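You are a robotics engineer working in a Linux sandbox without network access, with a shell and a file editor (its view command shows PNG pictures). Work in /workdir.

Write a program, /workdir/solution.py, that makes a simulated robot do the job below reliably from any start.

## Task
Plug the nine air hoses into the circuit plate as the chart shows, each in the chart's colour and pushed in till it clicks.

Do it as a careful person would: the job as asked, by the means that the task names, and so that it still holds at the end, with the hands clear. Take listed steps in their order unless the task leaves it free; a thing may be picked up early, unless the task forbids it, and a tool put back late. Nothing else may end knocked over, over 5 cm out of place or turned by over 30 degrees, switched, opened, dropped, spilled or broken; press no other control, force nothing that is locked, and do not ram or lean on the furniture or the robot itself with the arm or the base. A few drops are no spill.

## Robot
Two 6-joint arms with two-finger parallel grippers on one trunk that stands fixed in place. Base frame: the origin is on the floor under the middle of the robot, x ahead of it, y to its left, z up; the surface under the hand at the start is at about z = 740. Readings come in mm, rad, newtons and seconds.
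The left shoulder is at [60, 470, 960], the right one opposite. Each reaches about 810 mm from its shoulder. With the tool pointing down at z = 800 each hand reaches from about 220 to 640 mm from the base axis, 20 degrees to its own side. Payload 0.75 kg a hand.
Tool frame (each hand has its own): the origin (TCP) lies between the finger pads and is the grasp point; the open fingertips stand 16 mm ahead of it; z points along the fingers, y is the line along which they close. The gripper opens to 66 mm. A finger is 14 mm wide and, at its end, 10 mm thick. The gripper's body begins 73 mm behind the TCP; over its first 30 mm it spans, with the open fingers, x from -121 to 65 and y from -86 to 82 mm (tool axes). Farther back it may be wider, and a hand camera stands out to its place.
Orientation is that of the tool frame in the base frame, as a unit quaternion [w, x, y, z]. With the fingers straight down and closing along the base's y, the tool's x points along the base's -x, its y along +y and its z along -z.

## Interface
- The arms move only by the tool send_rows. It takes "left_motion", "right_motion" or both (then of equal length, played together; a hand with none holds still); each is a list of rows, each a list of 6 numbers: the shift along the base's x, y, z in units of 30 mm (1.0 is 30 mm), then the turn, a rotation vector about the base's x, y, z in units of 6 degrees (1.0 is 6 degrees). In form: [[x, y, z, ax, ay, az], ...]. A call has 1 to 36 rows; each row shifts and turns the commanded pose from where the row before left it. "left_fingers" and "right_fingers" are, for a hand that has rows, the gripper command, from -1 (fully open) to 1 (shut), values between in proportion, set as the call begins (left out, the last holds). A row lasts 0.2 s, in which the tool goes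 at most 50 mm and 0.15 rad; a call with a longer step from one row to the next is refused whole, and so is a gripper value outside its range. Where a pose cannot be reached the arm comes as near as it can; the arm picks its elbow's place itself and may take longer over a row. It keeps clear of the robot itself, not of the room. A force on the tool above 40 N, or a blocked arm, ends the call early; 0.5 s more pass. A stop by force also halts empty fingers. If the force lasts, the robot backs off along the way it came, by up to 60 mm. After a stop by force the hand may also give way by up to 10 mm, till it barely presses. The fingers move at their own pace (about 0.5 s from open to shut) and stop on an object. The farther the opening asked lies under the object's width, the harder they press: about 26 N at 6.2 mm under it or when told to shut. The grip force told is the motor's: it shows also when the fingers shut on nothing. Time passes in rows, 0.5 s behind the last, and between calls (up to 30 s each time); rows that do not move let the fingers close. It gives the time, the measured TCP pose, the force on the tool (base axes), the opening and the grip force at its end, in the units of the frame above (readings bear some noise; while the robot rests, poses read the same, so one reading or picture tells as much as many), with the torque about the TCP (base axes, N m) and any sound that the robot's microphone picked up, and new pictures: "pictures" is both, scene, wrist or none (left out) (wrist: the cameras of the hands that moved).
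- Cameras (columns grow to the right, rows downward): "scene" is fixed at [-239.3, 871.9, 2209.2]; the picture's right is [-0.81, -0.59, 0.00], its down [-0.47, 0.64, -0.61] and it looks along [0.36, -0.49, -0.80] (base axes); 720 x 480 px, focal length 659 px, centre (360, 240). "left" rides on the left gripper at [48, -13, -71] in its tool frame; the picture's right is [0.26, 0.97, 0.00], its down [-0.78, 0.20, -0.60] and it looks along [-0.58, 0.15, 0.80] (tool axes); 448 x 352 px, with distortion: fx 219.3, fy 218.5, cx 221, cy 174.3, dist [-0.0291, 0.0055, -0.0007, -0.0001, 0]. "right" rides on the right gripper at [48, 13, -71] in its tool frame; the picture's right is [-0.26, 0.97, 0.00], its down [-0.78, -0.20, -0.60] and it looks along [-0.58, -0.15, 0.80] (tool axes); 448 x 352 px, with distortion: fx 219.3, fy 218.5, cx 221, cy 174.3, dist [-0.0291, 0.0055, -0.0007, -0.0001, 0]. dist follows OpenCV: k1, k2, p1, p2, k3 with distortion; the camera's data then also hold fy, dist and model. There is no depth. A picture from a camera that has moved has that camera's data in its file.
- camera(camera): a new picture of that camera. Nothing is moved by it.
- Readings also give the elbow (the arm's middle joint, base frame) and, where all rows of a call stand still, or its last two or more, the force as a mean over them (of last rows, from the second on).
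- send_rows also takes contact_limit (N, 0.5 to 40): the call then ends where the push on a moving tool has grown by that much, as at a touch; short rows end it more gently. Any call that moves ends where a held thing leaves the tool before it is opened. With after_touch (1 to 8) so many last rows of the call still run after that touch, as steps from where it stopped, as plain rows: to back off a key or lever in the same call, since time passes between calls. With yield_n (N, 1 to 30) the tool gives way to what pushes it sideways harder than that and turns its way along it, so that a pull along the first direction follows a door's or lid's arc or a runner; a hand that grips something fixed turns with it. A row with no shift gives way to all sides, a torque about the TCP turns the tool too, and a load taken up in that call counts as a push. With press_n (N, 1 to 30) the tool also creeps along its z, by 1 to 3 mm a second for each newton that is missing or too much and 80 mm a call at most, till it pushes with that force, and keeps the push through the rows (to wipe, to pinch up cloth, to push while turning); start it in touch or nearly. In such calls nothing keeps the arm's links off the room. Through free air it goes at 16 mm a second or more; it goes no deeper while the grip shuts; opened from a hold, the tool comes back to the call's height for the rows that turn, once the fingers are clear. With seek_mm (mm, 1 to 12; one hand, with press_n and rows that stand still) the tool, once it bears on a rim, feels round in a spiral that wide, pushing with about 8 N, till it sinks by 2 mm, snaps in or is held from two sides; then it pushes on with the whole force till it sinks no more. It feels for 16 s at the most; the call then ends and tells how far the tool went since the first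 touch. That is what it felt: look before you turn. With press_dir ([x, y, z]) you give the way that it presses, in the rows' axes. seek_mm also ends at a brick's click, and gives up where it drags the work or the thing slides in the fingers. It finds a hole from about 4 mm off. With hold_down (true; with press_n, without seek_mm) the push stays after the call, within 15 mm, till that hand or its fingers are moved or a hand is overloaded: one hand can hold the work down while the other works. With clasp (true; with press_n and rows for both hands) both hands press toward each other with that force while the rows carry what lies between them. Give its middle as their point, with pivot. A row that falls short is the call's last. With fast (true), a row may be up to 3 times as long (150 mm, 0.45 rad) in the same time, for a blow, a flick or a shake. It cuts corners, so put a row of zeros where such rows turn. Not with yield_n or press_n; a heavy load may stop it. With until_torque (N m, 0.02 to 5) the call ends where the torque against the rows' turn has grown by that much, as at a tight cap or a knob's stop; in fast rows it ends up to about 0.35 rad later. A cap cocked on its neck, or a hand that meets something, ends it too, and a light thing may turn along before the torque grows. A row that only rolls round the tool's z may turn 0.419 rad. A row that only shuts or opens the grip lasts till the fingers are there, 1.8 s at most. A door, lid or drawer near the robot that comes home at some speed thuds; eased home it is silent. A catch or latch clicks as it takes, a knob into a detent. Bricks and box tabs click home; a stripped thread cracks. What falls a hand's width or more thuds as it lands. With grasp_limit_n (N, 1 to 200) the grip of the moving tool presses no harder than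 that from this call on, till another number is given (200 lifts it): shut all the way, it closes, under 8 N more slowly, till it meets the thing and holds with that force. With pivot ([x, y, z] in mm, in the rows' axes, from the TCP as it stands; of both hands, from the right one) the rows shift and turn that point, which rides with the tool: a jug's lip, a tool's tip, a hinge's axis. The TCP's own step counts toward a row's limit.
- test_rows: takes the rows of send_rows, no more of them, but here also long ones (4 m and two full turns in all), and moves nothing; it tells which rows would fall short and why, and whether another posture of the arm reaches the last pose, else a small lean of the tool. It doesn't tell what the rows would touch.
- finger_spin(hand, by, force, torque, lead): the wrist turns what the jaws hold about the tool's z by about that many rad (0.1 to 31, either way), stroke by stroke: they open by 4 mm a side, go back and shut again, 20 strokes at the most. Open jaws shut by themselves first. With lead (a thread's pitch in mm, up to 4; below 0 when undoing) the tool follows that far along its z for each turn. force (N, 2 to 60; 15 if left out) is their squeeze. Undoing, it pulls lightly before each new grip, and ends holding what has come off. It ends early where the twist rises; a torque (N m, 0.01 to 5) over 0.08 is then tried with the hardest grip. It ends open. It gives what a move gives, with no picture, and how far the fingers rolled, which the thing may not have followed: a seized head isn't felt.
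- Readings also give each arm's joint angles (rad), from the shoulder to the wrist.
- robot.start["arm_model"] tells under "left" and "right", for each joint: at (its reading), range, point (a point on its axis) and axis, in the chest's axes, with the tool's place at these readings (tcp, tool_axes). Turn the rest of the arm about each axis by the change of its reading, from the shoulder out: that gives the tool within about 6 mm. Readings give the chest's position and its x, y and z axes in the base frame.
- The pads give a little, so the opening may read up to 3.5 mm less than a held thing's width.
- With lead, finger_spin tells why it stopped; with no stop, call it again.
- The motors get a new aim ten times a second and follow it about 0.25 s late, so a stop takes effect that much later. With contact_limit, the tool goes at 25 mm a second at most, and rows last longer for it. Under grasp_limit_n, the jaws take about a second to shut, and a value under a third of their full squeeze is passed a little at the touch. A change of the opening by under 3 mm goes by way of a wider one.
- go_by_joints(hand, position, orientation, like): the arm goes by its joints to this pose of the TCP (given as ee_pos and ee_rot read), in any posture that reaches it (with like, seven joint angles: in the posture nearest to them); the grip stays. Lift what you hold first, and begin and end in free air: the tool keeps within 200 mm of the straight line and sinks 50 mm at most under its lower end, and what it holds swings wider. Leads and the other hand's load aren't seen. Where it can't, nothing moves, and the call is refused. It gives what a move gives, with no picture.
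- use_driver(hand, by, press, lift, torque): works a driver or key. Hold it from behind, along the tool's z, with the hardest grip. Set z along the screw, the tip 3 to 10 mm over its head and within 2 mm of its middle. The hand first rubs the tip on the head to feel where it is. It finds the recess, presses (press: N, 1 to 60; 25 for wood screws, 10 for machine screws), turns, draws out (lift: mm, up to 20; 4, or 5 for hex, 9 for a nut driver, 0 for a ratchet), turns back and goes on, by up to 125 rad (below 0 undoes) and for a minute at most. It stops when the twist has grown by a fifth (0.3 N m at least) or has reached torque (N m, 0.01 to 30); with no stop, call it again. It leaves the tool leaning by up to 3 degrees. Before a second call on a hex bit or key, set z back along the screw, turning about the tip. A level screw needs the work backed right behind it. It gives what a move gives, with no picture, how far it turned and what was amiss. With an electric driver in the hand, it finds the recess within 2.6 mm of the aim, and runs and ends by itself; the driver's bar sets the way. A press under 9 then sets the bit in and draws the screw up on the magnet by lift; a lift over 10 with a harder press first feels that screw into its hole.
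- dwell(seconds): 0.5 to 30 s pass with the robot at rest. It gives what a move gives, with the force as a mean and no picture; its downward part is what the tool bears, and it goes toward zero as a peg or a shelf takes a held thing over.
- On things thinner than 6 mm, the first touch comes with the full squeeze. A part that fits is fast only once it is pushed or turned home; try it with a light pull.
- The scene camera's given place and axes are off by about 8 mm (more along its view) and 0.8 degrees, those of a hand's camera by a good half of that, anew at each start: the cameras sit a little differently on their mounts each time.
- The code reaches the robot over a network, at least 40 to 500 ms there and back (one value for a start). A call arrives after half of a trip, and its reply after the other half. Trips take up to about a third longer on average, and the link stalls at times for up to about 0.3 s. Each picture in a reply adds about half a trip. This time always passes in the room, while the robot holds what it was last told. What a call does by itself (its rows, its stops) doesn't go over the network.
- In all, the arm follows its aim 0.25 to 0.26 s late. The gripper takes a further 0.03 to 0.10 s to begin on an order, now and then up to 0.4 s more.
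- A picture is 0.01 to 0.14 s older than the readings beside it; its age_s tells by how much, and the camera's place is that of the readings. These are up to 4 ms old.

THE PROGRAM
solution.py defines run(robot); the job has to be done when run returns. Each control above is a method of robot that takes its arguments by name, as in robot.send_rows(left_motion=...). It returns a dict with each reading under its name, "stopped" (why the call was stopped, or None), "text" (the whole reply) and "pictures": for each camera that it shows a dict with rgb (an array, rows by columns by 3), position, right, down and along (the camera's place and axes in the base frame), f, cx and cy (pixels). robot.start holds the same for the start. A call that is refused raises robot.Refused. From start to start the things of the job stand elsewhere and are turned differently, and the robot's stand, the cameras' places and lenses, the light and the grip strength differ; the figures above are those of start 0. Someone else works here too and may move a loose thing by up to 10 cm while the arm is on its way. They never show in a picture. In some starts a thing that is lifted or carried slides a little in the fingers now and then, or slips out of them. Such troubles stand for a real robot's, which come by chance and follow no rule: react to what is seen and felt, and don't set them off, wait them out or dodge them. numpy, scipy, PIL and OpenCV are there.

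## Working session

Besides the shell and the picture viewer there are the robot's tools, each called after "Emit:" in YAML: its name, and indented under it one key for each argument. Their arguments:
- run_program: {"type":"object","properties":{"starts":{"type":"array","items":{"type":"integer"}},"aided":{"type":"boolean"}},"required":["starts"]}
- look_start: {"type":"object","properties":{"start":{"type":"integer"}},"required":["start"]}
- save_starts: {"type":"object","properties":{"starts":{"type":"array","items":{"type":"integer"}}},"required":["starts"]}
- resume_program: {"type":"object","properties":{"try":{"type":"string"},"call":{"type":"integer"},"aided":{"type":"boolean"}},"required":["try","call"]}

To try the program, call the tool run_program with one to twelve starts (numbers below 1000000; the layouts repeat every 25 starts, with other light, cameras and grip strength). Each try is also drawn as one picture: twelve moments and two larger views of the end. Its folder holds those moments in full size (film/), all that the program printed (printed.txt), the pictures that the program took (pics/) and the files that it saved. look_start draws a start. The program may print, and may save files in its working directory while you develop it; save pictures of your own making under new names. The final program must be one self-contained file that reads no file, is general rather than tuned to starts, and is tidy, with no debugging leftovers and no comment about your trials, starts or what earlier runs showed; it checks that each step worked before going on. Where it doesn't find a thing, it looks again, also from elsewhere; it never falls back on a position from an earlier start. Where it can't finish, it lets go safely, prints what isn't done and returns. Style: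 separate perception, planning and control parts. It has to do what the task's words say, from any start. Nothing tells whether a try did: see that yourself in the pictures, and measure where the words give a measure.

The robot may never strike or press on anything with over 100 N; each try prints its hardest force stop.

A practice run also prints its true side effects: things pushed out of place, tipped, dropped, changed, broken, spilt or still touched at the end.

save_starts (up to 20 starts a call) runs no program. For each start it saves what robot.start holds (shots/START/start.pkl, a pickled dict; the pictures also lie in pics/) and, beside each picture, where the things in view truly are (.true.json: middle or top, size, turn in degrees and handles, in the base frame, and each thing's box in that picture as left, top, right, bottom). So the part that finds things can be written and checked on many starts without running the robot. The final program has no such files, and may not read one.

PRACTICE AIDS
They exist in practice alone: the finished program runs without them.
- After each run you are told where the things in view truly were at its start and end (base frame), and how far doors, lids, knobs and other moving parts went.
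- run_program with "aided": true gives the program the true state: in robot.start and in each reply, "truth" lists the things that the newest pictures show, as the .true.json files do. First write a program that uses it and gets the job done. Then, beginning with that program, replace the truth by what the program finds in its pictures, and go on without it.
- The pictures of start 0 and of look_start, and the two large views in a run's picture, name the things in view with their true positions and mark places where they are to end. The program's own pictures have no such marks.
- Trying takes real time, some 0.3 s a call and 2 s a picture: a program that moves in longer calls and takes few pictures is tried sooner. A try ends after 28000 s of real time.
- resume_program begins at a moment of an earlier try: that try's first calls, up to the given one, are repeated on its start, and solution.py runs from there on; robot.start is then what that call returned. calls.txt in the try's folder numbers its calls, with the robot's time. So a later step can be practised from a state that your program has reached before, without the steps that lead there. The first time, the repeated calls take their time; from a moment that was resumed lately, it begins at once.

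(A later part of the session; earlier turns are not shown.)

View /workdir/v/m.png

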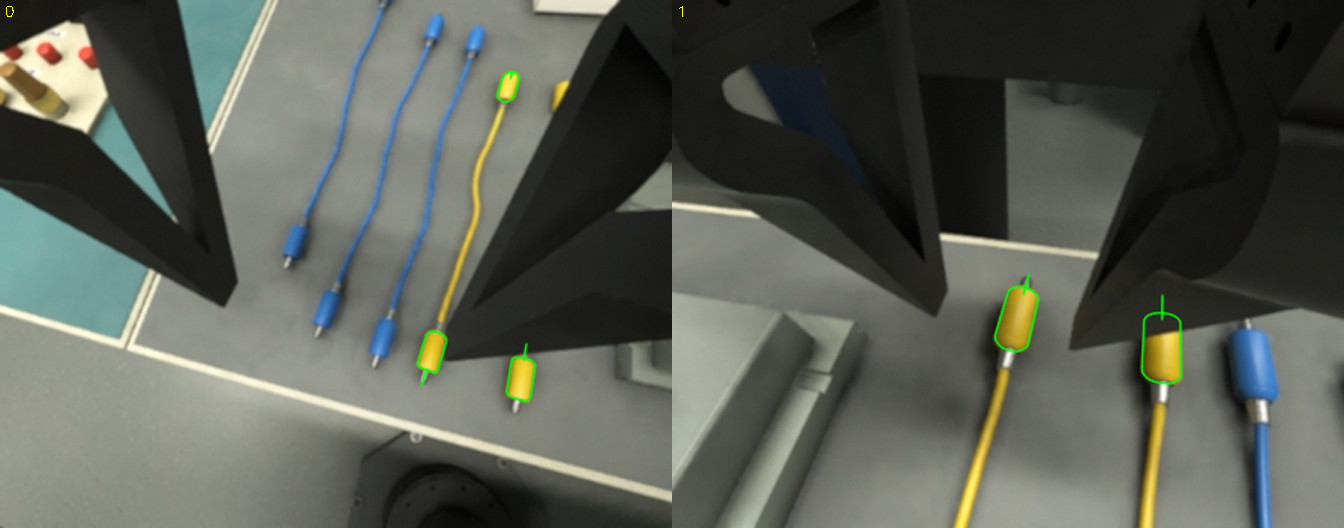

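View /workdir/v/a.png

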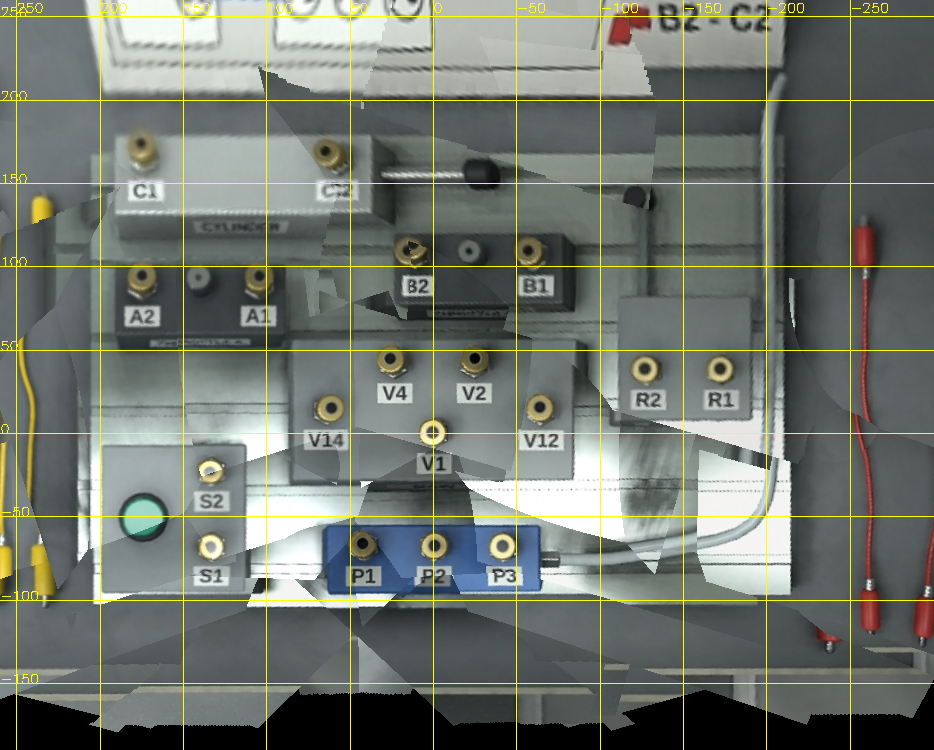

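```bash
cd /workdir; ls; ls src dev; wc -l src/*.py dev/*.py; cat src/a_geometry.py
```

```text
__pycache__
dev
pics
runs
shots
solution.py
src
start0
v
dev:
D.pkl
ba.py
ba0.pkl
ba1.pkl
ba14.pkl
ba2.pkl
ba20.pkl
ba8.pkl
base.py
cal0.pkl
cal1.pkl
cal14.pkl
cal2.pkl
cal20.pkl
cal8.pkl
e1.py
e2.py
e3.py
e4.py
e5.py
err.py
err2.py
lib.py
mk.sh
mont.py
play.py
rec.py
t1.py
t2.py
t3.py
t4.py
t5.py
t6.py
t7.py
t8.py
t9.py
v1.py
v2.py
v3.py
v4.py
x1.py
x2.py

src:
a_geometry.py
b_ports.py
c_plugs.py
d_plan.py
e_control.py
  222 src/a_geometry.py
  284 src/b_ports.py
  180 src/c_plugs.py
   53 src/d_plan.py
  182 src/e_control.py
  119 dev/ba.py
   91 dev/base.py
   24 dev/e1.py
   16 dev/e2.py
   16 dev/e3.py
   15 dev/e4.py
   15 dev/e5.py
   17 dev/err.py
   29 dev/err2.py
   22 dev/lib.py
   17 dev/mont.py
   18 dev/play.py
   47 dev/rec.py
   13 dev/t1.py
   15 dev/t2.py
   12 dev/t3.py
   11 dev/t4.py
   15 dev/t5.py
   19 dev/t6.py
    7 dev/t7.py
   34 dev/t8.py
   32 dev/t9.py
    9 dev/v1.py
    3 dev/v2.py
   12 dev/v3.py
   21 dev/v4.py
   45 dev/x1.py
   83 dev/x2.py
 1698 total
"""Plug nine air hoses into the pneumatic circuit plate.

Each hose is lifted by one plug and passed from hand to hand until both hands
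hold a plug pin down. The plugs are then guided into their ports by the hand
cameras and pushed till they click. Lengths are in mm, angles in rad unless a
name says degrees, and places are in the robot's base frame.
"""
import itertools
from functools import cached_property

import cv2
import numpy as np
from scipy import ndimage

# =============================================================================
# The job and its parts
# =============================================================================

# The chart: colour and the two ports of every hose.
CHART = [
    ('red', 'A2', 'C1'), ('red', 'B2', 'C2'), ('red', 'V2', 'B1'), ('red', 'V4', 'A1'),
    ('yellow', 'R2', 'V12'), ('yellow', 'S2', 'V14'),
    ('blue', 'P3', 'R1'), ('blue', 'P2', 'V1'), ('blue', 'P1', 'S1'),
]
# The mouths of the ports in the plate's own frame.
PORTS = {
    'V1': (0, 0), 'V14': (14, 64), 'V12': (14, -64), 'V4': (42, 24), 'V2': (42, -24),
    'P1': (-68, 42), 'P2': (-68, 0), 'P3': (-68, -42), 'S1': (-68, 133), 'S2': (-23, 133),
    'A2': (89, 175), 'A1': (89, 105), 'C1': (165, 173), 'C2': (165, 59),
    'B2': (107, 11), 'B1': (107, -59), 'R2': (38, -127), 'R1': (38, -171),
}
PORT_NAMES = list(PORTS)
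PORT_LAYOUT = np.array([PORTS[name] + (0,) for name in PORT_NAMES], float)
TABLE_Z = 740.0
PORT_HEIGHT = 52.5          # of a port's mouth over the table
HOSE_LENGTH = {'red': 200.0, 'yellow': 200.0, 'blue': 250.0}
BARREL_RADIUS = 7.0
BARREL_HALF = 12.5          # half the length of a plug's coloured barrel
PIN_LENGTH = 12.0
FERRULE_LENGTH = 8.0

# =============================================================================
# Geometry and kinematics
# =============================================================================

HANDS = ('left', 'right')
OTHER = {'left': 'right', 'right': 'left'}
SIDE = {'left': 1.0, 'right': -1.0}
UP = np.array([0.0, 0.0, 1.0])
SHOULDER = {hand: np.array([60.0, 470.0 * SIDE[hand], 960.0]) for hand in HANDS}
UPPER_ARM = np.array([59.55, 0.0, 300.0])
FOREARM = 300.0
WRIST_TO_TCP = 199.8
JOINT_LOW = np.array([-3.054, -1.815, 0.035, -3.054, -1.833, -3.054])
JOINT_HIGH = np.array([3.054, 1.222, 3.107, 3.054, 2.199, 3.054])
FINGERS_DOWN = np.diag([-1.0, 1.0, -1.0])
FINGERTIP = 16.0            # ahead of the TCP


def norm(v):
    return float(np.linalg.norm(v))


def unit(v):
    return np.asarray(v, float) / max(norm(v), 1e-9)


def angle_between(a, b):
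    return float(np.arccos(np.clip(unit(a) @ unit(b), -1, 1)))


def heading(v):
    return float(np.arctan2(v[1], v[0]))


def wrap(angle):
    return (angle + np.pi) % (2 * np.pi) - np.pi


def perpendiculars(axis):
    first = unit(np.cross(axis, np.eye(3)[np.argmin(np.abs(axis))]))
    return first, np.cross(axis, first)


def rotation(vector):
    return cv2.Rodrigues(np.array(vector, float))[0]


def rotation_vector(R):
    sine = np.array([R[2, 1] - R[1, 2], R[0, 2] - R[2, 0], R[1, 0] - R[0, 1]]) / 2
    angle = np.arctan2(norm(sine), (np.trace(R) - 1) / 2)
    return unit(sine) * angle if angle < 3.0 else cv2.Rodrigues(R)[0].ravel()


def about_y(angle):
    c, s = np.cos(angle), np.sin(angle)
    return np.array([[c, 0, s], [0, 1.0, 0], [-s, 0, c]])


def about_z(angle):
    c, s = np.cos(angle), np.sin(angle)
    return np.array([[c, -s, 0], [s, c, 0], [0, 0, 1.0]])


def from_quaternion(q):
    q = unit(q)
    return rotation(unit(q[1:]) * 2 * np.arctan2(norm(q[1:]), q[0]))


def to_quaternion(R):
    v = rotation_vector(R)
    return [float(c) for c in np.r_[np.cos(norm(v) / 2), np.sin(norm(v) / 2) * unit(v)]]


def leaning(azimuth, tilt):
    """Fingers pointing towards `azimuth`, `tilt` off straight down, the camera low."""
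    return about_z(azimuth) @ about_y(-tilt) @ FINGERS_DOWN


class Pose:
    """A rigid frame: origin p and axes R."""

    def __init__(self, p, R):
        self.p = np.array(p, float)
        self.R = np.array(R, float)

    def __matmul__(self, other):
        return Pose(self.p + self.R @ other.p, self.R @ other.R)

    def inverse(self):
        return Pose(-self.R.T @ self.p, self.R.T)

    def to_world(self, points):
        return np.asarray(points, float) @ self.R.T + self.p

    def to_local(self, points):
        return (np.asarray(points, float) - self.p) @ self.R

    def shifted(self, shift):
        return Pose(self.p + shift, self.R)

    def moved(self, step):
        """Shifted by step[:3] and turned about its origin by step[3:]."""
        return Pose(self.p + step[:3], rotation(step[3:]) @ self.R)

    def step_to(self, other):
        return np.r_[other.p - self.p, rotation_vector(other.R @ self.R.T)]


def arm_frames(hand, q):
    """The elbow's place, the wrist's place and the tool's pose at joint angles q."""
    sign = -SIDE[hand]
    upper = about_z(sign * q[0]) @ about_y(q[1])
    elbow = SHOULDER[hand] + upper @ UPPER_ARM
    fore = upper @ about_y(q[2])
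    wrist = elbow + fore[:, 2] * FOREARM
    R = fore @ about_z(sign * q[3]) @ about_y(q[4]) @ about_z(sign * q[5])
    return elbow, wrist, Pose(wrist + R[:, 2] * WRIST_TO_TCP, R)


def forward(hand, q):
    return arm_frames(hand, q)[2]


def postures(hand, pose, margin=0.04):
    """All joint angles (elbow up) that put the tool at `pose`."""
    sign = -SIDE[hand]
    wrist = pose.p - pose.R[:, 2] * WRIST_TO_TCP - SHOULDER[hand]
    upper, offset = norm(UPPER_ARM), np.arctan2(UPPER_ARM[0], UPPER_ARM[2])
    cosine = (wrist @ wrist - upper ** 2 - FOREARM ** 2) / (2 * upper * FOREARM)
    if abs(cosine) > 1:
        return []
    bend = np.arccos(cosine)
    waist = heading(wrist)
    shoulder = (np.arctan2(norm(wrist[:2]), wrist[2]) - offset
                - np.arctan2(FOREARM * np.sin(bend), upper + FOREARM * cosine))
    M = (about_z(waist) @ about_y(shoulder + bend + offset)).T @ pose.R
    found = []
    for flip in (1, -1):
        q = np.array([sign * waist, shoulder, bend + offset,
                      sign * np.arctan2(flip * M[1, 2], flip * M[0, 2]),
                      flip * np.arccos(np.clip(M[2, 2], -1, 1)),
                      sign * np.arctan2(flip * M[2, 1], -flip * M[2, 0])])
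        if np.all(q > JOINT_LOW + margin) and np.all(q < JOINT_HIGH - margin):
            found.append(q)
    return found


def nearest_posture(hand, pose, like, margin=0.04):
    return min(postures(hand, pose, margin), key=lambda q: norm(q - like), default=None)


def derivative(function, x, steps):
    """Numerical Jacobian of a vector function."""
    value = function(x)
    return np.array([(function(x + step * e) - value) / step
                     for e, step in zip(np.eye(len(x)), np.broadcast_to(steps, len(x)))]).T


def robust_fit(errors, spread, rounds=5, prior=None):
    """The step x, expected near 0 within `spread`, that makes most of errors(x) and all of prior(x) small."""
    spread = np.array(spread, float)
    x = np.zeros(len(spread))
    for _ in range(rounds):
        error, J = errors(x), derivative(errors, x, spread * 1e-4)
        weighted = J.T / (1 + (error / 2) ** 2)
        matrix, vector = weighted @ J + np.diag(spread ** -2), weighted @ error + x / spread ** 2
        if prior:
            J = derivative(prior, x, spread * 1e-4)
            matrix, vector = matrix + J.T @ J, vector + J.T @ prior(x)
        x -= np.linalg.solve(matrix, vector)
    return x


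def arm_jacobian(hand, q):
    here = forward(hand, q)
    return derivative(lambda x: here.step_to(forward(hand, x)), q, 1e-5)


def joint_angles(reply, hand):
    return np.array(reply[hand + '_joint angles'], float)[[0, 1, 3, 4, 5, 6]]
```

```bash
cd /workdir; cat src/b_ports.py
```

```text
# =============================================================================
# Perception: pictures, ports and self-calibration
# =============================================================================

TINTS = {'red': (2, 0.60), 'yellow': (47, 0.72), 'blue': (216, 0.55)}     # hue and saturation
_TURN = np.linspace(0, 2 * np.pi, 24, endpoint=False)
CIRCLE = np.c_[np.cos(_TURN), np.sin(_TURN), np.zeros_like(_TURN)]


class Picture:
    """A hand camera's picture. `pose` is the best estimate of where it was taken."""

    def __init__(self, hand, data, joints):
        self.hand = hand
        self.joints = joints
        self.rgb = np.asarray(data['rgb'])
        self.size = np.array(self.rgb.shape[1::-1])
        self.focal = np.array([data['f'], data.get('fy', data['f'])], float)
        self.centre = np.array([data['cx'], data['cy']], float)
        self.distortion = np.array(data.get('dist', np.zeros(5)), float)
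        axes = np.array([data['right'], data['down'], data['along']], float).T
        self.reported = Pose(data['position'], rotation(rotation_vector(axes)))
        self.pose = self.reported
        self._purity = {}

    def project(self, points, pose=None):
        local = (pose or self.pose).to_local(points)
        x, y = np.moveaxis(local[..., :2] / np.maximum(local[..., 2:], 1e-3), -1, 0)
        k1, k2, p1, p2, _ = self.distortion
        r2 = np.minimum(x * x + y * y, 4.0)
        radial = 1 + k1 * r2 + k2 * r2 * r2
        bent = np.stack([x * radial + 2 * p1 * x * y + p2 * (r2 + 2 * x * x),
                         y * radial + 2 * p2 * x * y + p1 * (r2 + 2 * y * y)], -1)
        return bent * self.focal + self.centre

    def rays(self, pixels):
        """Directions through pixels, scaled to unit depth."""
        plain = (np.array(pixels, float).reshape(-1, 1, 2) - self.centre) / self.focal
        plain = cv2.undistortPoints(plain, np.eye(3), self.distortion).reshape(-1, 2)
        return np.c_[plain, np.ones(len(plain))] @ self.pose.R.T

    def on_level(self, pixels, z):
        rays = self.rays(pixels)
        return self.pose.p + rays * ((z - self.pose.p[2]) / np.minimum(rays[:, 2:], -1e-3))

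    def depth(self, points):
        return self.pose.to_local(points)[..., 2]

    def shows(self, points, border=4):
        pixels = self.project(points)
        inside = np.all((pixels > border) & (pixels < self.size - 1 - border), axis=-1)
        return inside & (self.depth(points) > 30)

    @cached_property
    def colours(self):
        """The picture with its colour cast removed; most of the room is grey."""
        image = self.rgb.astype(np.float32)
        lit = image[::4, ::4].reshape(-1, 3)
        lit = lit[(lit.mean(1) > 45) & (lit.max(1) < 245)]
        if len(lit) < 100:
            return image
        tint = lit / lit.mean(1, keepdims=True)
        spread = np.abs(tint - 1).max(1)
        grey = tint[spread <= max(0.2, np.percentile(spread, 10))]
        return image / np.median(grey, axis=0)

    @cached_property
    def brightness(self):
        return np.ascontiguousarray(self.colours[..., :2].mean(2))

    @cached_property
    def brass(self):
        return np.clip(self.brightness - self.colours[..., 2], 0, None)

    def purity(self, colour):
        """Per pixel, how much it has of a hose's colour: about 1 on it and 0 off it."""
        if colour not in self._purity:
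            hue, saturation = TINTS[colour]
            top, bottom = self.colours.max(2), self.colours.min(2)
            hues = cv2.cvtColor(self.colours / 255, cv2.COLOR_RGB2HSV)[..., 0]
            off = np.abs((hues - hue + 180) % 360 - 180)
            self._purity[colour] = np.clip((top - bottom - 5) / (top + 5) / saturation, 0, 1) * np.clip(
                (24 - off) / 10, 0, 1)
        return self._purity[colour]


def sample(image, pixels):
    """Interpolated values of an image at an array of pixels."""
    flat = np.asarray(pixels, np.float32).reshape(-1, 1, 2)
    values = cv2.remap(image, flat, None, cv2.INTER_LINEAR, borderMode=cv2.BORDER_REPLICATE)
    return values.reshape(np.shape(pixels)[:-1] + image.shape[2:])


def paint(shapes, centre, half):
    """Antialiased patch of convex shapes (pixel outlines with a value each)."""
    fine = 4
    patch = np.zeros(((2 * half + 1) * fine,) * 2, np.uint8)
    for outline, value in shapes:
        hull = cv2.convexHull(outline.astype(np.float32))[:, 0]
        corners = np.round(((hull - centre + half + 0.5) * fine - 0.5) * 16).astype(np.int32)
        cv2.fillConvexPoly(patch, corners, value, cv2.LINE_8, 4)
    return cv2.resize(patch.astype(np.float32) / 255, (2 * half + 1,) * 2, interpolation=cv2.INTER_AREA)


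def match_template(image, template, weight, centre, radius):
    """Best weighted correlation within `radius` pixels of `centre`: pixel and score."""
    side = template.shape[0] + 2 * radius
    window = cv2.getRectSubPix(image, (side, side), (float(centre[0]), float(centre[1])))
    weight = weight / weight.sum()
    template = cv2.GaussianBlur(template, (0, 0), 0.8)
    template = template - (template * weight).sum()
    template /= np.sqrt((template * template * weight).sum()) + 1e-6

    def correlate(values, kernel):
        return cv2.matchTemplate(values, kernel.astype(np.float32), cv2.TM_CCORR)

    variance = correlate(window * window, weight) - correlate(window, weight) ** 2
    score = correlate(window, template * weight) / np.sqrt(np.maximum(variance, 0) + 9)
    row, column = np.unravel_index(score.argmax(), score.shape)
    if not (0 < row < 2 * radius and 0 < column < 2 * radius):
        return np.array(centre), 0.0
    offset = [0.5 * (a - c) / (a - 2 * b + c - 1e-9)
              for a, b, c in (score[row, column - 1:column + 2], score[row - 1:row + 2, column])]
    return centre + np.array([column, row]) + offset - radius, float(score[row, column])


def find_port(picture, place, tolerance):
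    """The pixel of the empty port expected within `tolerance` mm of `place`, or None."""
    sight = picture.pose.p - place
    if not picture.shows(place) or norm(sight) > 420 or unit(sight)[2] < 0.2:
        return None

    def ring(radius, height=0.0):
        return picture.project(place + radius * CIRCLE + height * UP)

    centre = picture.project(place)
    body = np.vstack([ring(8), ring(8, -6.5)])
    half = int(np.abs(body - centre).max() * 1.3 + 3)
    if half > 70:
        return None
    radius = int(tolerance * picture.focal[0] / picture.depth(place) + 2)
    collar, collar_score = match_template(
        picture.brass, paint([(body, 200), (ring(8), 255), (ring(3.9, 0.3), 0)], centre, half),
        paint([(np.vstack([ring(10.5, 1.5), ring(10.5, -8)]), 255)], centre, half), centre, radius)
    if collar_score < 0.72:
        return None
    hole, hole_score = match_template(
        picture.brightness, paint([(ring(8), 255), (ring(3.2, 0.3), 0)], centre, half),
        paint([(ring(6), 255)], centre, half), collar, 3)
    return hole if hole_score > 0.6 and norm(hole - collar) < 1.8 else None


def guess_plate_poses(picture, port_z):
    """Likely poses of the plate, best first, from the brass spots in one picture."""
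    mask = (picture.brass > np.maximum(14, 0.2 * picture.brightness)).astype(np.uint8)
    mask = cv2.morphologyEx(mask, cv2.MORPH_CLOSE, np.ones((3, 3), np.uint8))
    _, _, stats, centres = cv2.connectedComponentsWithStats(mask)
    if len(centres) < 5:
        return []
    spots = picture.on_level(centres[1:], port_z - 2)
    depth = picture.depth(spots)
    area = stats[1:, cv2.CC_STAT_AREA] * (depth / picture.focal[0]) ** 2
    keep = (area > 70) & (area < 600) & (depth < 450)
    spots, pixels = spots[keep], centres[1:][keep]
    guesses = {}
    for spot, port, yaw in itertools.product(spots, PORT_LAYOUT, np.radians(np.arange(-16, 17, 4))):
        plate = Pose(spot - about_z(yaw) @ port, about_z(yaw))
        gaps = np.linalg.norm(plate.to_world(PORT_LAYOUT)[:, None] - spots, axis=2)
        close = np.flatnonzero(gaps.min(1) < 14)
        if len(close) >= 5:
            guesses[tuple(close), tuple(gaps.argmin(1)[close])] = plate
    poses = []
    for ports, matches in sorted(guesses, key=lambda pairs: -len(pairs[0]))[:8]:
        plate, layout = guesses[ports, matches], PORT_LAYOUT[list(ports)] - 2 * UP
        step = robust_fit(lambda x: (picture.project(plate.moved(x).to_world(layout))
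                                     - pixels[list(matches)]).ravel() / 2, [25] * 3 + [0.1] * 3)
        poses.append(plate.moved(step))
    return poses


def find_ports(picture, plate, tolerance, skip=()):
    """Pixels of the empty ports, by their index in the layout."""
    pixels = {index: find_port(picture, place, tolerance)
              for index, place in enumerate(plate.to_world(PORT_LAYOUT)) if PORT_NAMES[index] not in skip}
    return {index: pixel for index, pixel in pixels.items() if pixel is not None}


class Calibration:
    """Estimates the plate's pose, the joints' zero errors and the cameras' seats from the ports."""

    ARM = {'left': 4, 'right': 16}      # where an arm's 6 joint and 6 seat values begin
    ARM_SPREAD = [0.012, 0.012, 0.012, 0.04, 0.03, 0.04, 3.0, 3.0, 5.0, 0.007, 0.007, 0.007]
    SPREAD = np.array([300.0, 300.0, 1.0, 0.2] + ARM_SPREAD * 2)
    MEAN = np.r_[400.0, -80.0, TABLE_Z + PORT_HEIGHT, np.zeros(25)]
    VIEW_NOISE = np.array([0.5] * 3 + [0.002] * 3)
    PIXEL_NOISE = 0.35

    def __init__(self):
        self.values = self.MEAN.copy()
        self.sightings = []
        self.terms = []

    def plate(self, values=None):
        values = self.values if values is None else values
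        return Pose(values[:3], about_z(values[3]))

    def port(self, name):
        return self.plate().to_world(PORT_LAYOUT[PORT_NAMES.index(name)])

    def joint_errors(self, hand):
        return self.values[self.ARM[hand]:][:6]

    def correction(self, hand, joints, values=None):
        """The rigid motion from where the readings put the hand to where it is."""
        errors = (self.values if values is None else values)[self.ARM[hand]:][:6]
        return forward(hand, joints + errors) @ forward(hand, joints).inverse()

    def camera_pose(self, picture, values=None):
        values = self.values if values is None else values
        seat = values[self.ARM[picture.hand] + 6:][:6]
        return (self.correction(picture.hand, picture.joints, values) @ picture.reported
                @ Pose(seat[:3], rotation(seat[3:])))

    def search(self, picture):
        """Learn from a picture without knowing where the plate is. True if it was found."""
        picture.pose = self.camera_pose(picture)
        options = [find_ports(picture, plate, 5) for plate in guess_plate_poses(picture, self.values[2])]
        found = max(options, key=len, default={})
        if len(found) < 6:
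            return False
        self.sightings.append((picture, found))
        self.refit()
        return True

    def learn(self, picture, tolerance=5, skip=()):
        """Learn from the ports that a picture shows near their expected places."""
        picture.pose = self.camera_pose(picture)
        found = find_ports(picture, self.plate(), tolerance, skip)
        if len(found) >= 2:
            self.sightings.append((picture, found))
            self.terms.append(self._linearise(picture, found))
            self._solve()
            picture.pose = self.camera_pose(picture)
        return found

    def port_as_seen(self, picture, name, skip=()):
        """A port's place in the frame of one picture, and whether the picture shows the port empty."""
        found = find_ports(picture, self.plate(), 3, skip)
        if not found:
            return self.port(name), False
        places, seen = self.plate().to_world(PORT_LAYOUT[list(found)]), np.array(list(found.values()))
        step = robust_fit(lambda x: (picture.project(places, picture.pose.moved(x)) - seen).ravel() / self.PIXEL_NOISE,
                          self.VIEW_NOISE * 1.5, 3)
        place = picture.pose.to_world(picture.pose.moved(step).to_local(self.port(name)))
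        return place, PORT_NAMES.index(name) in found

    def refit(self):
        for _ in range(4):
            self.terms = [self._linearise(*sighting) for sighting in self.sightings]
            self._solve()

    def _linearise(self, picture, found):
        layout, seen = PORT_LAYOUT[list(found)], np.array(list(found.values())).ravel()

        def pixels(x):
            camera = self.camera_pose(picture, x[:-6]).moved(x[-6:])
            return picture.project(self.plate(x).to_world(layout), camera).ravel()

        x = np.r_[self.values, np.zeros(6)]
        slopes = derivative(pixels, x, 1e-5)
        J, view = slopes[:, :-6], slopes[:, -6:] * self.VIEW_NOISE
        error = seen - pixels(x)
        loose = view * 100
        stray = error - loose @ np.linalg.solve(loose.T @ loose + np.eye(6), loose.T @ error)
        noise = self.PIXEL_NOISE ** 2 + np.maximum(np.abs(stray) - 0.5, 0) ** 2 * 4
        weight = np.linalg.inv(view @ view.T + np.diag(noise))
        return J.T @ weight @ J, J.T @ weight @ (error + J @ self.values)

    def _solve(self):
        matrix = np.diag(self.SPREAD ** -2) + sum(term[0] for term in self.terms)
        vector = self.MEAN * self.SPREAD ** -2 + sum(term[1] for term in self.terms)
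        self.values = np.linalg.solve(matrix, vector)
```

```bash
cd /workdir; cat src/c_plugs.py src/d_plan.py
```

```text
# =============================================================================
# Perception: plugs and hoses
# =============================================================================

# The barrel's outline as (place along the axis, radius); the pin is at the positive end.
BARREL_PROFILE = [(-BARREL_HALF, BARREL_RADIUS - 1.8), (2.0 - BARREL_HALF, BARREL_RADIUS),
                  (BARREL_HALF - 0.7, BARREL_RADIUS), (BARREL_HALF, BARREL_RADIUS - 0.7)]


class Plug:
    """The middle of a plug's barrel and the direction in which its pin points."""

    def __init__(self, centre, axis, quality=0.0):
        self.centre = np.array(centre, float)
        self.axis = unit(axis)
        self.quality = quality      # the share of its outline that the pictures bear out

    def point(self, along):
        return self.centre + np.multiply.outer(along, self.axis)

    @property
    def tip(self):
        return self.point(BARREL_HALF + PIN_LENGTH)

    @property
    def tail(self):
        return self.point(-BARREL_HALF - FERRULE_LENGTH)

    def carried(self, pose):
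        """The same plug, given in the frame `pose`, in that frame's parent."""
        return Plug(pose.to_world(self.centre), pose.R @ self.axis, self.quality)

    def reversed(self):
        return Plug(self.centre, -self.axis, self.quality)

    def surface(self):
        across = CIRCLE[:, :2] @ np.array(perpendiculars(self.axis))
        return np.vstack([self.point(along) + radius * across for along, radius in BARREL_PROFILE])


def outline(picture, plug, count=48):
    """Evenly spread points of the barrel's silhouette and their outward normals in the picture."""
    points = plug.surface()
    hull = cv2.convexHull(picture.project(points).astype(np.float32), returnPoints=False)[:, 0]
    points = points[np.r_[hull, hull[0]]]
    pixels = picture.project(points)
    run = np.r_[0, np.cumsum(np.linalg.norm(np.diff(pixels, axis=0), axis=1))]
    marks = (np.arange(count) + 0.5) * run[-1] / count
    spread = np.stack([np.interp(marks, run, coordinate) for coordinate in points.T], 1)
    tangents = np.diff(pixels, axis=0)[np.clip(np.searchsorted(run, marks) - 1, 0, len(hull) - 1)]
    normals = tangents[:, ::-1] * [1, -1] / (np.linalg.norm(tangents, axis=1, keepdims=True) + 1e-9)
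    outward = np.sign(np.sum(normals * (picture.project(spread) - pixels.mean(0)), axis=1))
    return spread, normals * outward[:, None]


def find_edges(picture, colour, pixels, normals, reach):
    """How far along each normal the colour ends; NaN where it does not within `reach` pixels."""
    offsets = np.arange(-reach - 3, reach + 3.1, 0.5)
    lines = pixels[:, None] + offsets[None, :, None] * normals[:, None]
    purity, colours = sample(picture.purity(colour), lines), sample(picture.colours, lines)
    drop = (purity[:, :-12] + purity[:, 3:-9] - purity[:, 9:-3] - purity[:, 12:]) / 2
    best = np.argmax(drop - 0.25 * (offsets[6:-6] / reach) ** 2, axis=1)
    rows = np.arange(len(pixels))
    window = colours[rows[:, None], best[:, None] + np.arange(1, 12)]
    contrast = window[:, 0] - window[:, -1]
    strength = np.sum(contrast ** 2, axis=1)
    inside = np.einsum('nkc,nc->nk', window - window[:, -1:], contrast) / (strength[:, None] + 1e-6)
    edge = offsets[best + 1] + 0.5 * (np.clip(inside, 0, 1).sum(1) - 0.5)
    seen = (drop[rows, best] > 0.3) & (strength > 12 ** 2) & np.all((pixels > 2) & (pixels < picture.size - 3), 1)
    return np.where(seen, edge, np.nan)


def fit_plug(pictures, colour, guess, prior, reach=6):
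    """Fit the barrel's silhouette to the pictures. prior(plug) lists errors in standard deviations."""
    plug = guess
    for span in (reach, reach, 4, 3, 3):
        edges = []
        for picture in pictures:
            points, normals = outline(picture, plug)
            pixels = picture.project(points)
            offsets = find_edges(picture, colour, pixels, normals, span)
            seen = np.isfinite(offsets)
            edges.append((picture, points[seen] - plug.centre, normals[seen],
                          (pixels + offsets[:, None] * normals)[seen]))
        turns = np.array(perpendiculars(plug.axis))

        def moved(x):
            return Plug(plug.centre + x[:3], rotation(x[3:] @ turns) @ plug.axis)

        def misfit(x):
            turn = rotation(x[3:] @ turns)
            return np.concatenate([np.sum((picture.project(plug.centre + x[:3] + arms @ turn.T) - found) * normals, 1)
                                   for picture, arms, normals, found in edges])

        step = robust_fit(lambda x: misfit(x) / (span / 6), [8, 8, 8, 0.3, 0.3], 3, lambda x: prior(moved(x)))
        agreeing = np.sum(np.abs(misfit(step)) < 1.0)
        plug = moved(step)
    plug.quality = agreeing / (48 * len(pictures))
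    return plug


def barrel_blobs(picture, colour):
    """Thick patches of a hose's colour: centre pixel, long direction, width and length in pixels."""
    mask = (cv2.GaussianBlur(picture.purity(colour), (0, 0), 0.7) > 0.55).astype(np.uint8)
    mask = ndimage.binary_fill_holes(mask, np.ones((3, 3))) & (
        cv2.morphologyEx(mask, cv2.MORPH_CLOSE, np.ones((5, 5), np.uint8)) > 0)
    thickness = cv2.distanceTransform(mask.astype(np.uint8), cv2.DIST_L2, cv2.DIST_MASK_PRECISE)
    unclaimed, blobs = thickness.copy(), []
    while unclaimed.max() > 2.2 and len(blobs) < 30:
        row, column = np.unravel_index(unclaimed.argmax(), unclaimed.shape)
        radius = float(unclaimed[row, column])
        labels, _ = ndimage.label(unclaimed > 0.62 * radius, np.ones((3, 3)))
        core = labels == labels[row, column]
        body = cv2.distanceTransform((~core).astype(np.uint8), cv2.DIST_L2, 5) < 0.62 * radius + 0.5
        unclaimed[cv2.dilate(body.astype(np.uint8), np.ones((3, 3), np.uint8)) > 0] = 0
        pixels = np.argwhere(body & mask)[:, ::-1].astype(float)
        variances, directions = np.linalg.eigh(np.cov(pixels.T))
        blobs.append((pixels.mean(0), directions[:, 1], 2 * radius - 0.5, np.sqrt(12 * variances[1])))
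    return blobs


def hose_evidence(picture, colour, plug):
    """How clearly a hose of the colour leaves the plug's tail, from 0 to 1."""
    across = unit(np.cross(plug.axis, plug.centre - picture.pose.p))
    fans = [plug.tail + np.outer(np.arange(3, 16, 2), unit(slant * across - plug.axis))
            for slant in np.linspace(-0.5, 0.5, 9)]
    return float(sample(picture.purity(colour), picture.project(np.array(fans))).mean(1).max())


def pin_forward(picture, colour, plug):
    return max((plug, plug.reversed()), key=lambda option: hose_evidence(picture, colour, option))


def lying_prior(plug):
    return np.array([(plug.centre[2] - TABLE_Z - BARREL_RADIUS - 0.5) / 1.5, plug.axis[2] / 0.05])


def lying_plugs(picture, colour):
    """The plugs of a colour that lie on the table."""
    plugs = []
    for pixel, direction, width, length in barrel_blobs(picture, colour):
        centre, ahead = picture.on_level([pixel, pixel + direction], TABLE_Z + BARREL_RADIUS)
        size = width * picture.depth(centre) / picture.focal[0] / (2 * BARREL_RADIUS)
        if 0.7 < size < 1.4 and length > 1.1 * width:
            plug = fit_plug([picture], colour, Plug(centre, ahead - centre), lying_prior, 4)
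            plug = fit_plug([picture], colour, pin_forward(picture, colour, plug), lying_prior, 3)
            if plug.quality > 0.6 and picture.shows(plug.point(np.array([-BARREL_HALF, BARREL_HALF]))).all():
                plugs.append(plug)
    return plugs


def hanging_prior(plug):
    return plug.axis[:2] / 0.35


def hanging_plugs(picture, colour):
    """The plugs of a colour that could be hanging in the air, placed by their apparent size."""
    plugs = []
    for pixel, direction, width, length in barrel_blobs(picture, colour):
        if width > 7 and length < 2.8 * width:
            ray, ahead = picture.rays([pixel, pixel + direction])
            centre = picture.pose.p + ray * 2 * BARREL_RADIUS * picture.focal[0] / width * np.sqrt(norm(ray))
            edge_on = unit(np.cross(ray, ahead))
            axis = edge_on[2] * edge_on - UP if length > 1.3 * width else -UP
            plug = fit_plug([picture], colour, Plug(centre, axis), hanging_prior)
            if plug.quality > 0.5:
                plugs.append(plug)
    return plugs


def held_plug(picture, colour, tool, expected):
    """The plug between the fingers, in the tool's frame, fitted from where it is expected there."""
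    def prior(plug):
        local = plug.carried(tool.inverse())
        return np.r_[local.centre[1] / 0.7, local.axis[1] / 0.02,
                     (local.centre - expected.centre)[[0, 2]] / 3, np.cross(local.axis, expected.axis)[1] / 0.1]

    return fit_plug([picture], colour, expected.carried(tool), prior).carried(tool.inverse())


# =============================================================================
# Planning
# =============================================================================


def straight_path(hand, start, goal):
    """Joint angles along the straight way from the posture `start` to the pose `goal`."""
    origin = forward(hand, start)
    step, qs = origin.step_to(goal), [start]
    grid = np.linspace(0, 1, 31)
    for s in grid[1:]:
        q = nearest_posture(hand, origin.moved(step * s), qs[-1], 0.0)
        if q is None or np.abs(q - qs[-1]).max() > 1.0:
            raise Trouble(f'the {hand} arm cannot follow a straight way')
        qs.append(q)
    return lambda s: np.array([np.interp(s, grid, column) for column in np.array(qs).T])


def natural_posture(hand, pose):
    """The joint angles for a pose with the least roll of the forearm and the wrist, or None."""
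    return min(postures(hand, pose), key=lambda q: abs(q[3]) + 0.3 * abs(q[5]) - 0.5 * np.sign(q[4]), default=None)


def posture_near(hand, pose):
    """Joint angles for a pose, drawn towards the shoulder as far as is needed to reach it."""
    homeward = unit(np.r_[(SHOULDER[hand] - pose.p)[:2], 0])
    for distance in range(0, 300, 10):
        q = natural_posture(hand, pose.shifted(homeward * distance))
        if q is not None and q[2] > 0.55:
            return q
    raise Trouble(f'the {hand} arm cannot reach {pose.p.round()}')


GRIP_TILT = np.radians(50)
GRIP_AXIS = np.array([np.sin(GRIP_TILT), 0, np.cos(GRIP_TILT)])
GRIP = Plug([0, 0, 5] + 4 * GRIP_AXIS, GRIP_AXIS)       # how a plug is to sit in the fingers, in the tool's frame


def pose_around(plug, grip, azimuth):
    """The tool's pose that has `plug` at `grip` in its frame, with the fingers pointing towards `azimuth`."""
    def frame(axis, across):
        across = unit(across - (across @ axis) * axis)
        return np.column_stack([np.cross(across, axis), across, axis])

    R = frame(plug.axis, about_z(azimuth)[:, 1]) @ frame(grip.axis, np.array([0, 1.0, 0])).T
    return Pose(plug.centre - R @ grip.centre, R)


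def plug_over(port, height):
    """An upright plug whose tip is `height` over a port's mouth."""
    return Plug(port + (height + PIN_LENGTH + BARREL_HALF) * UP, -UP)
```

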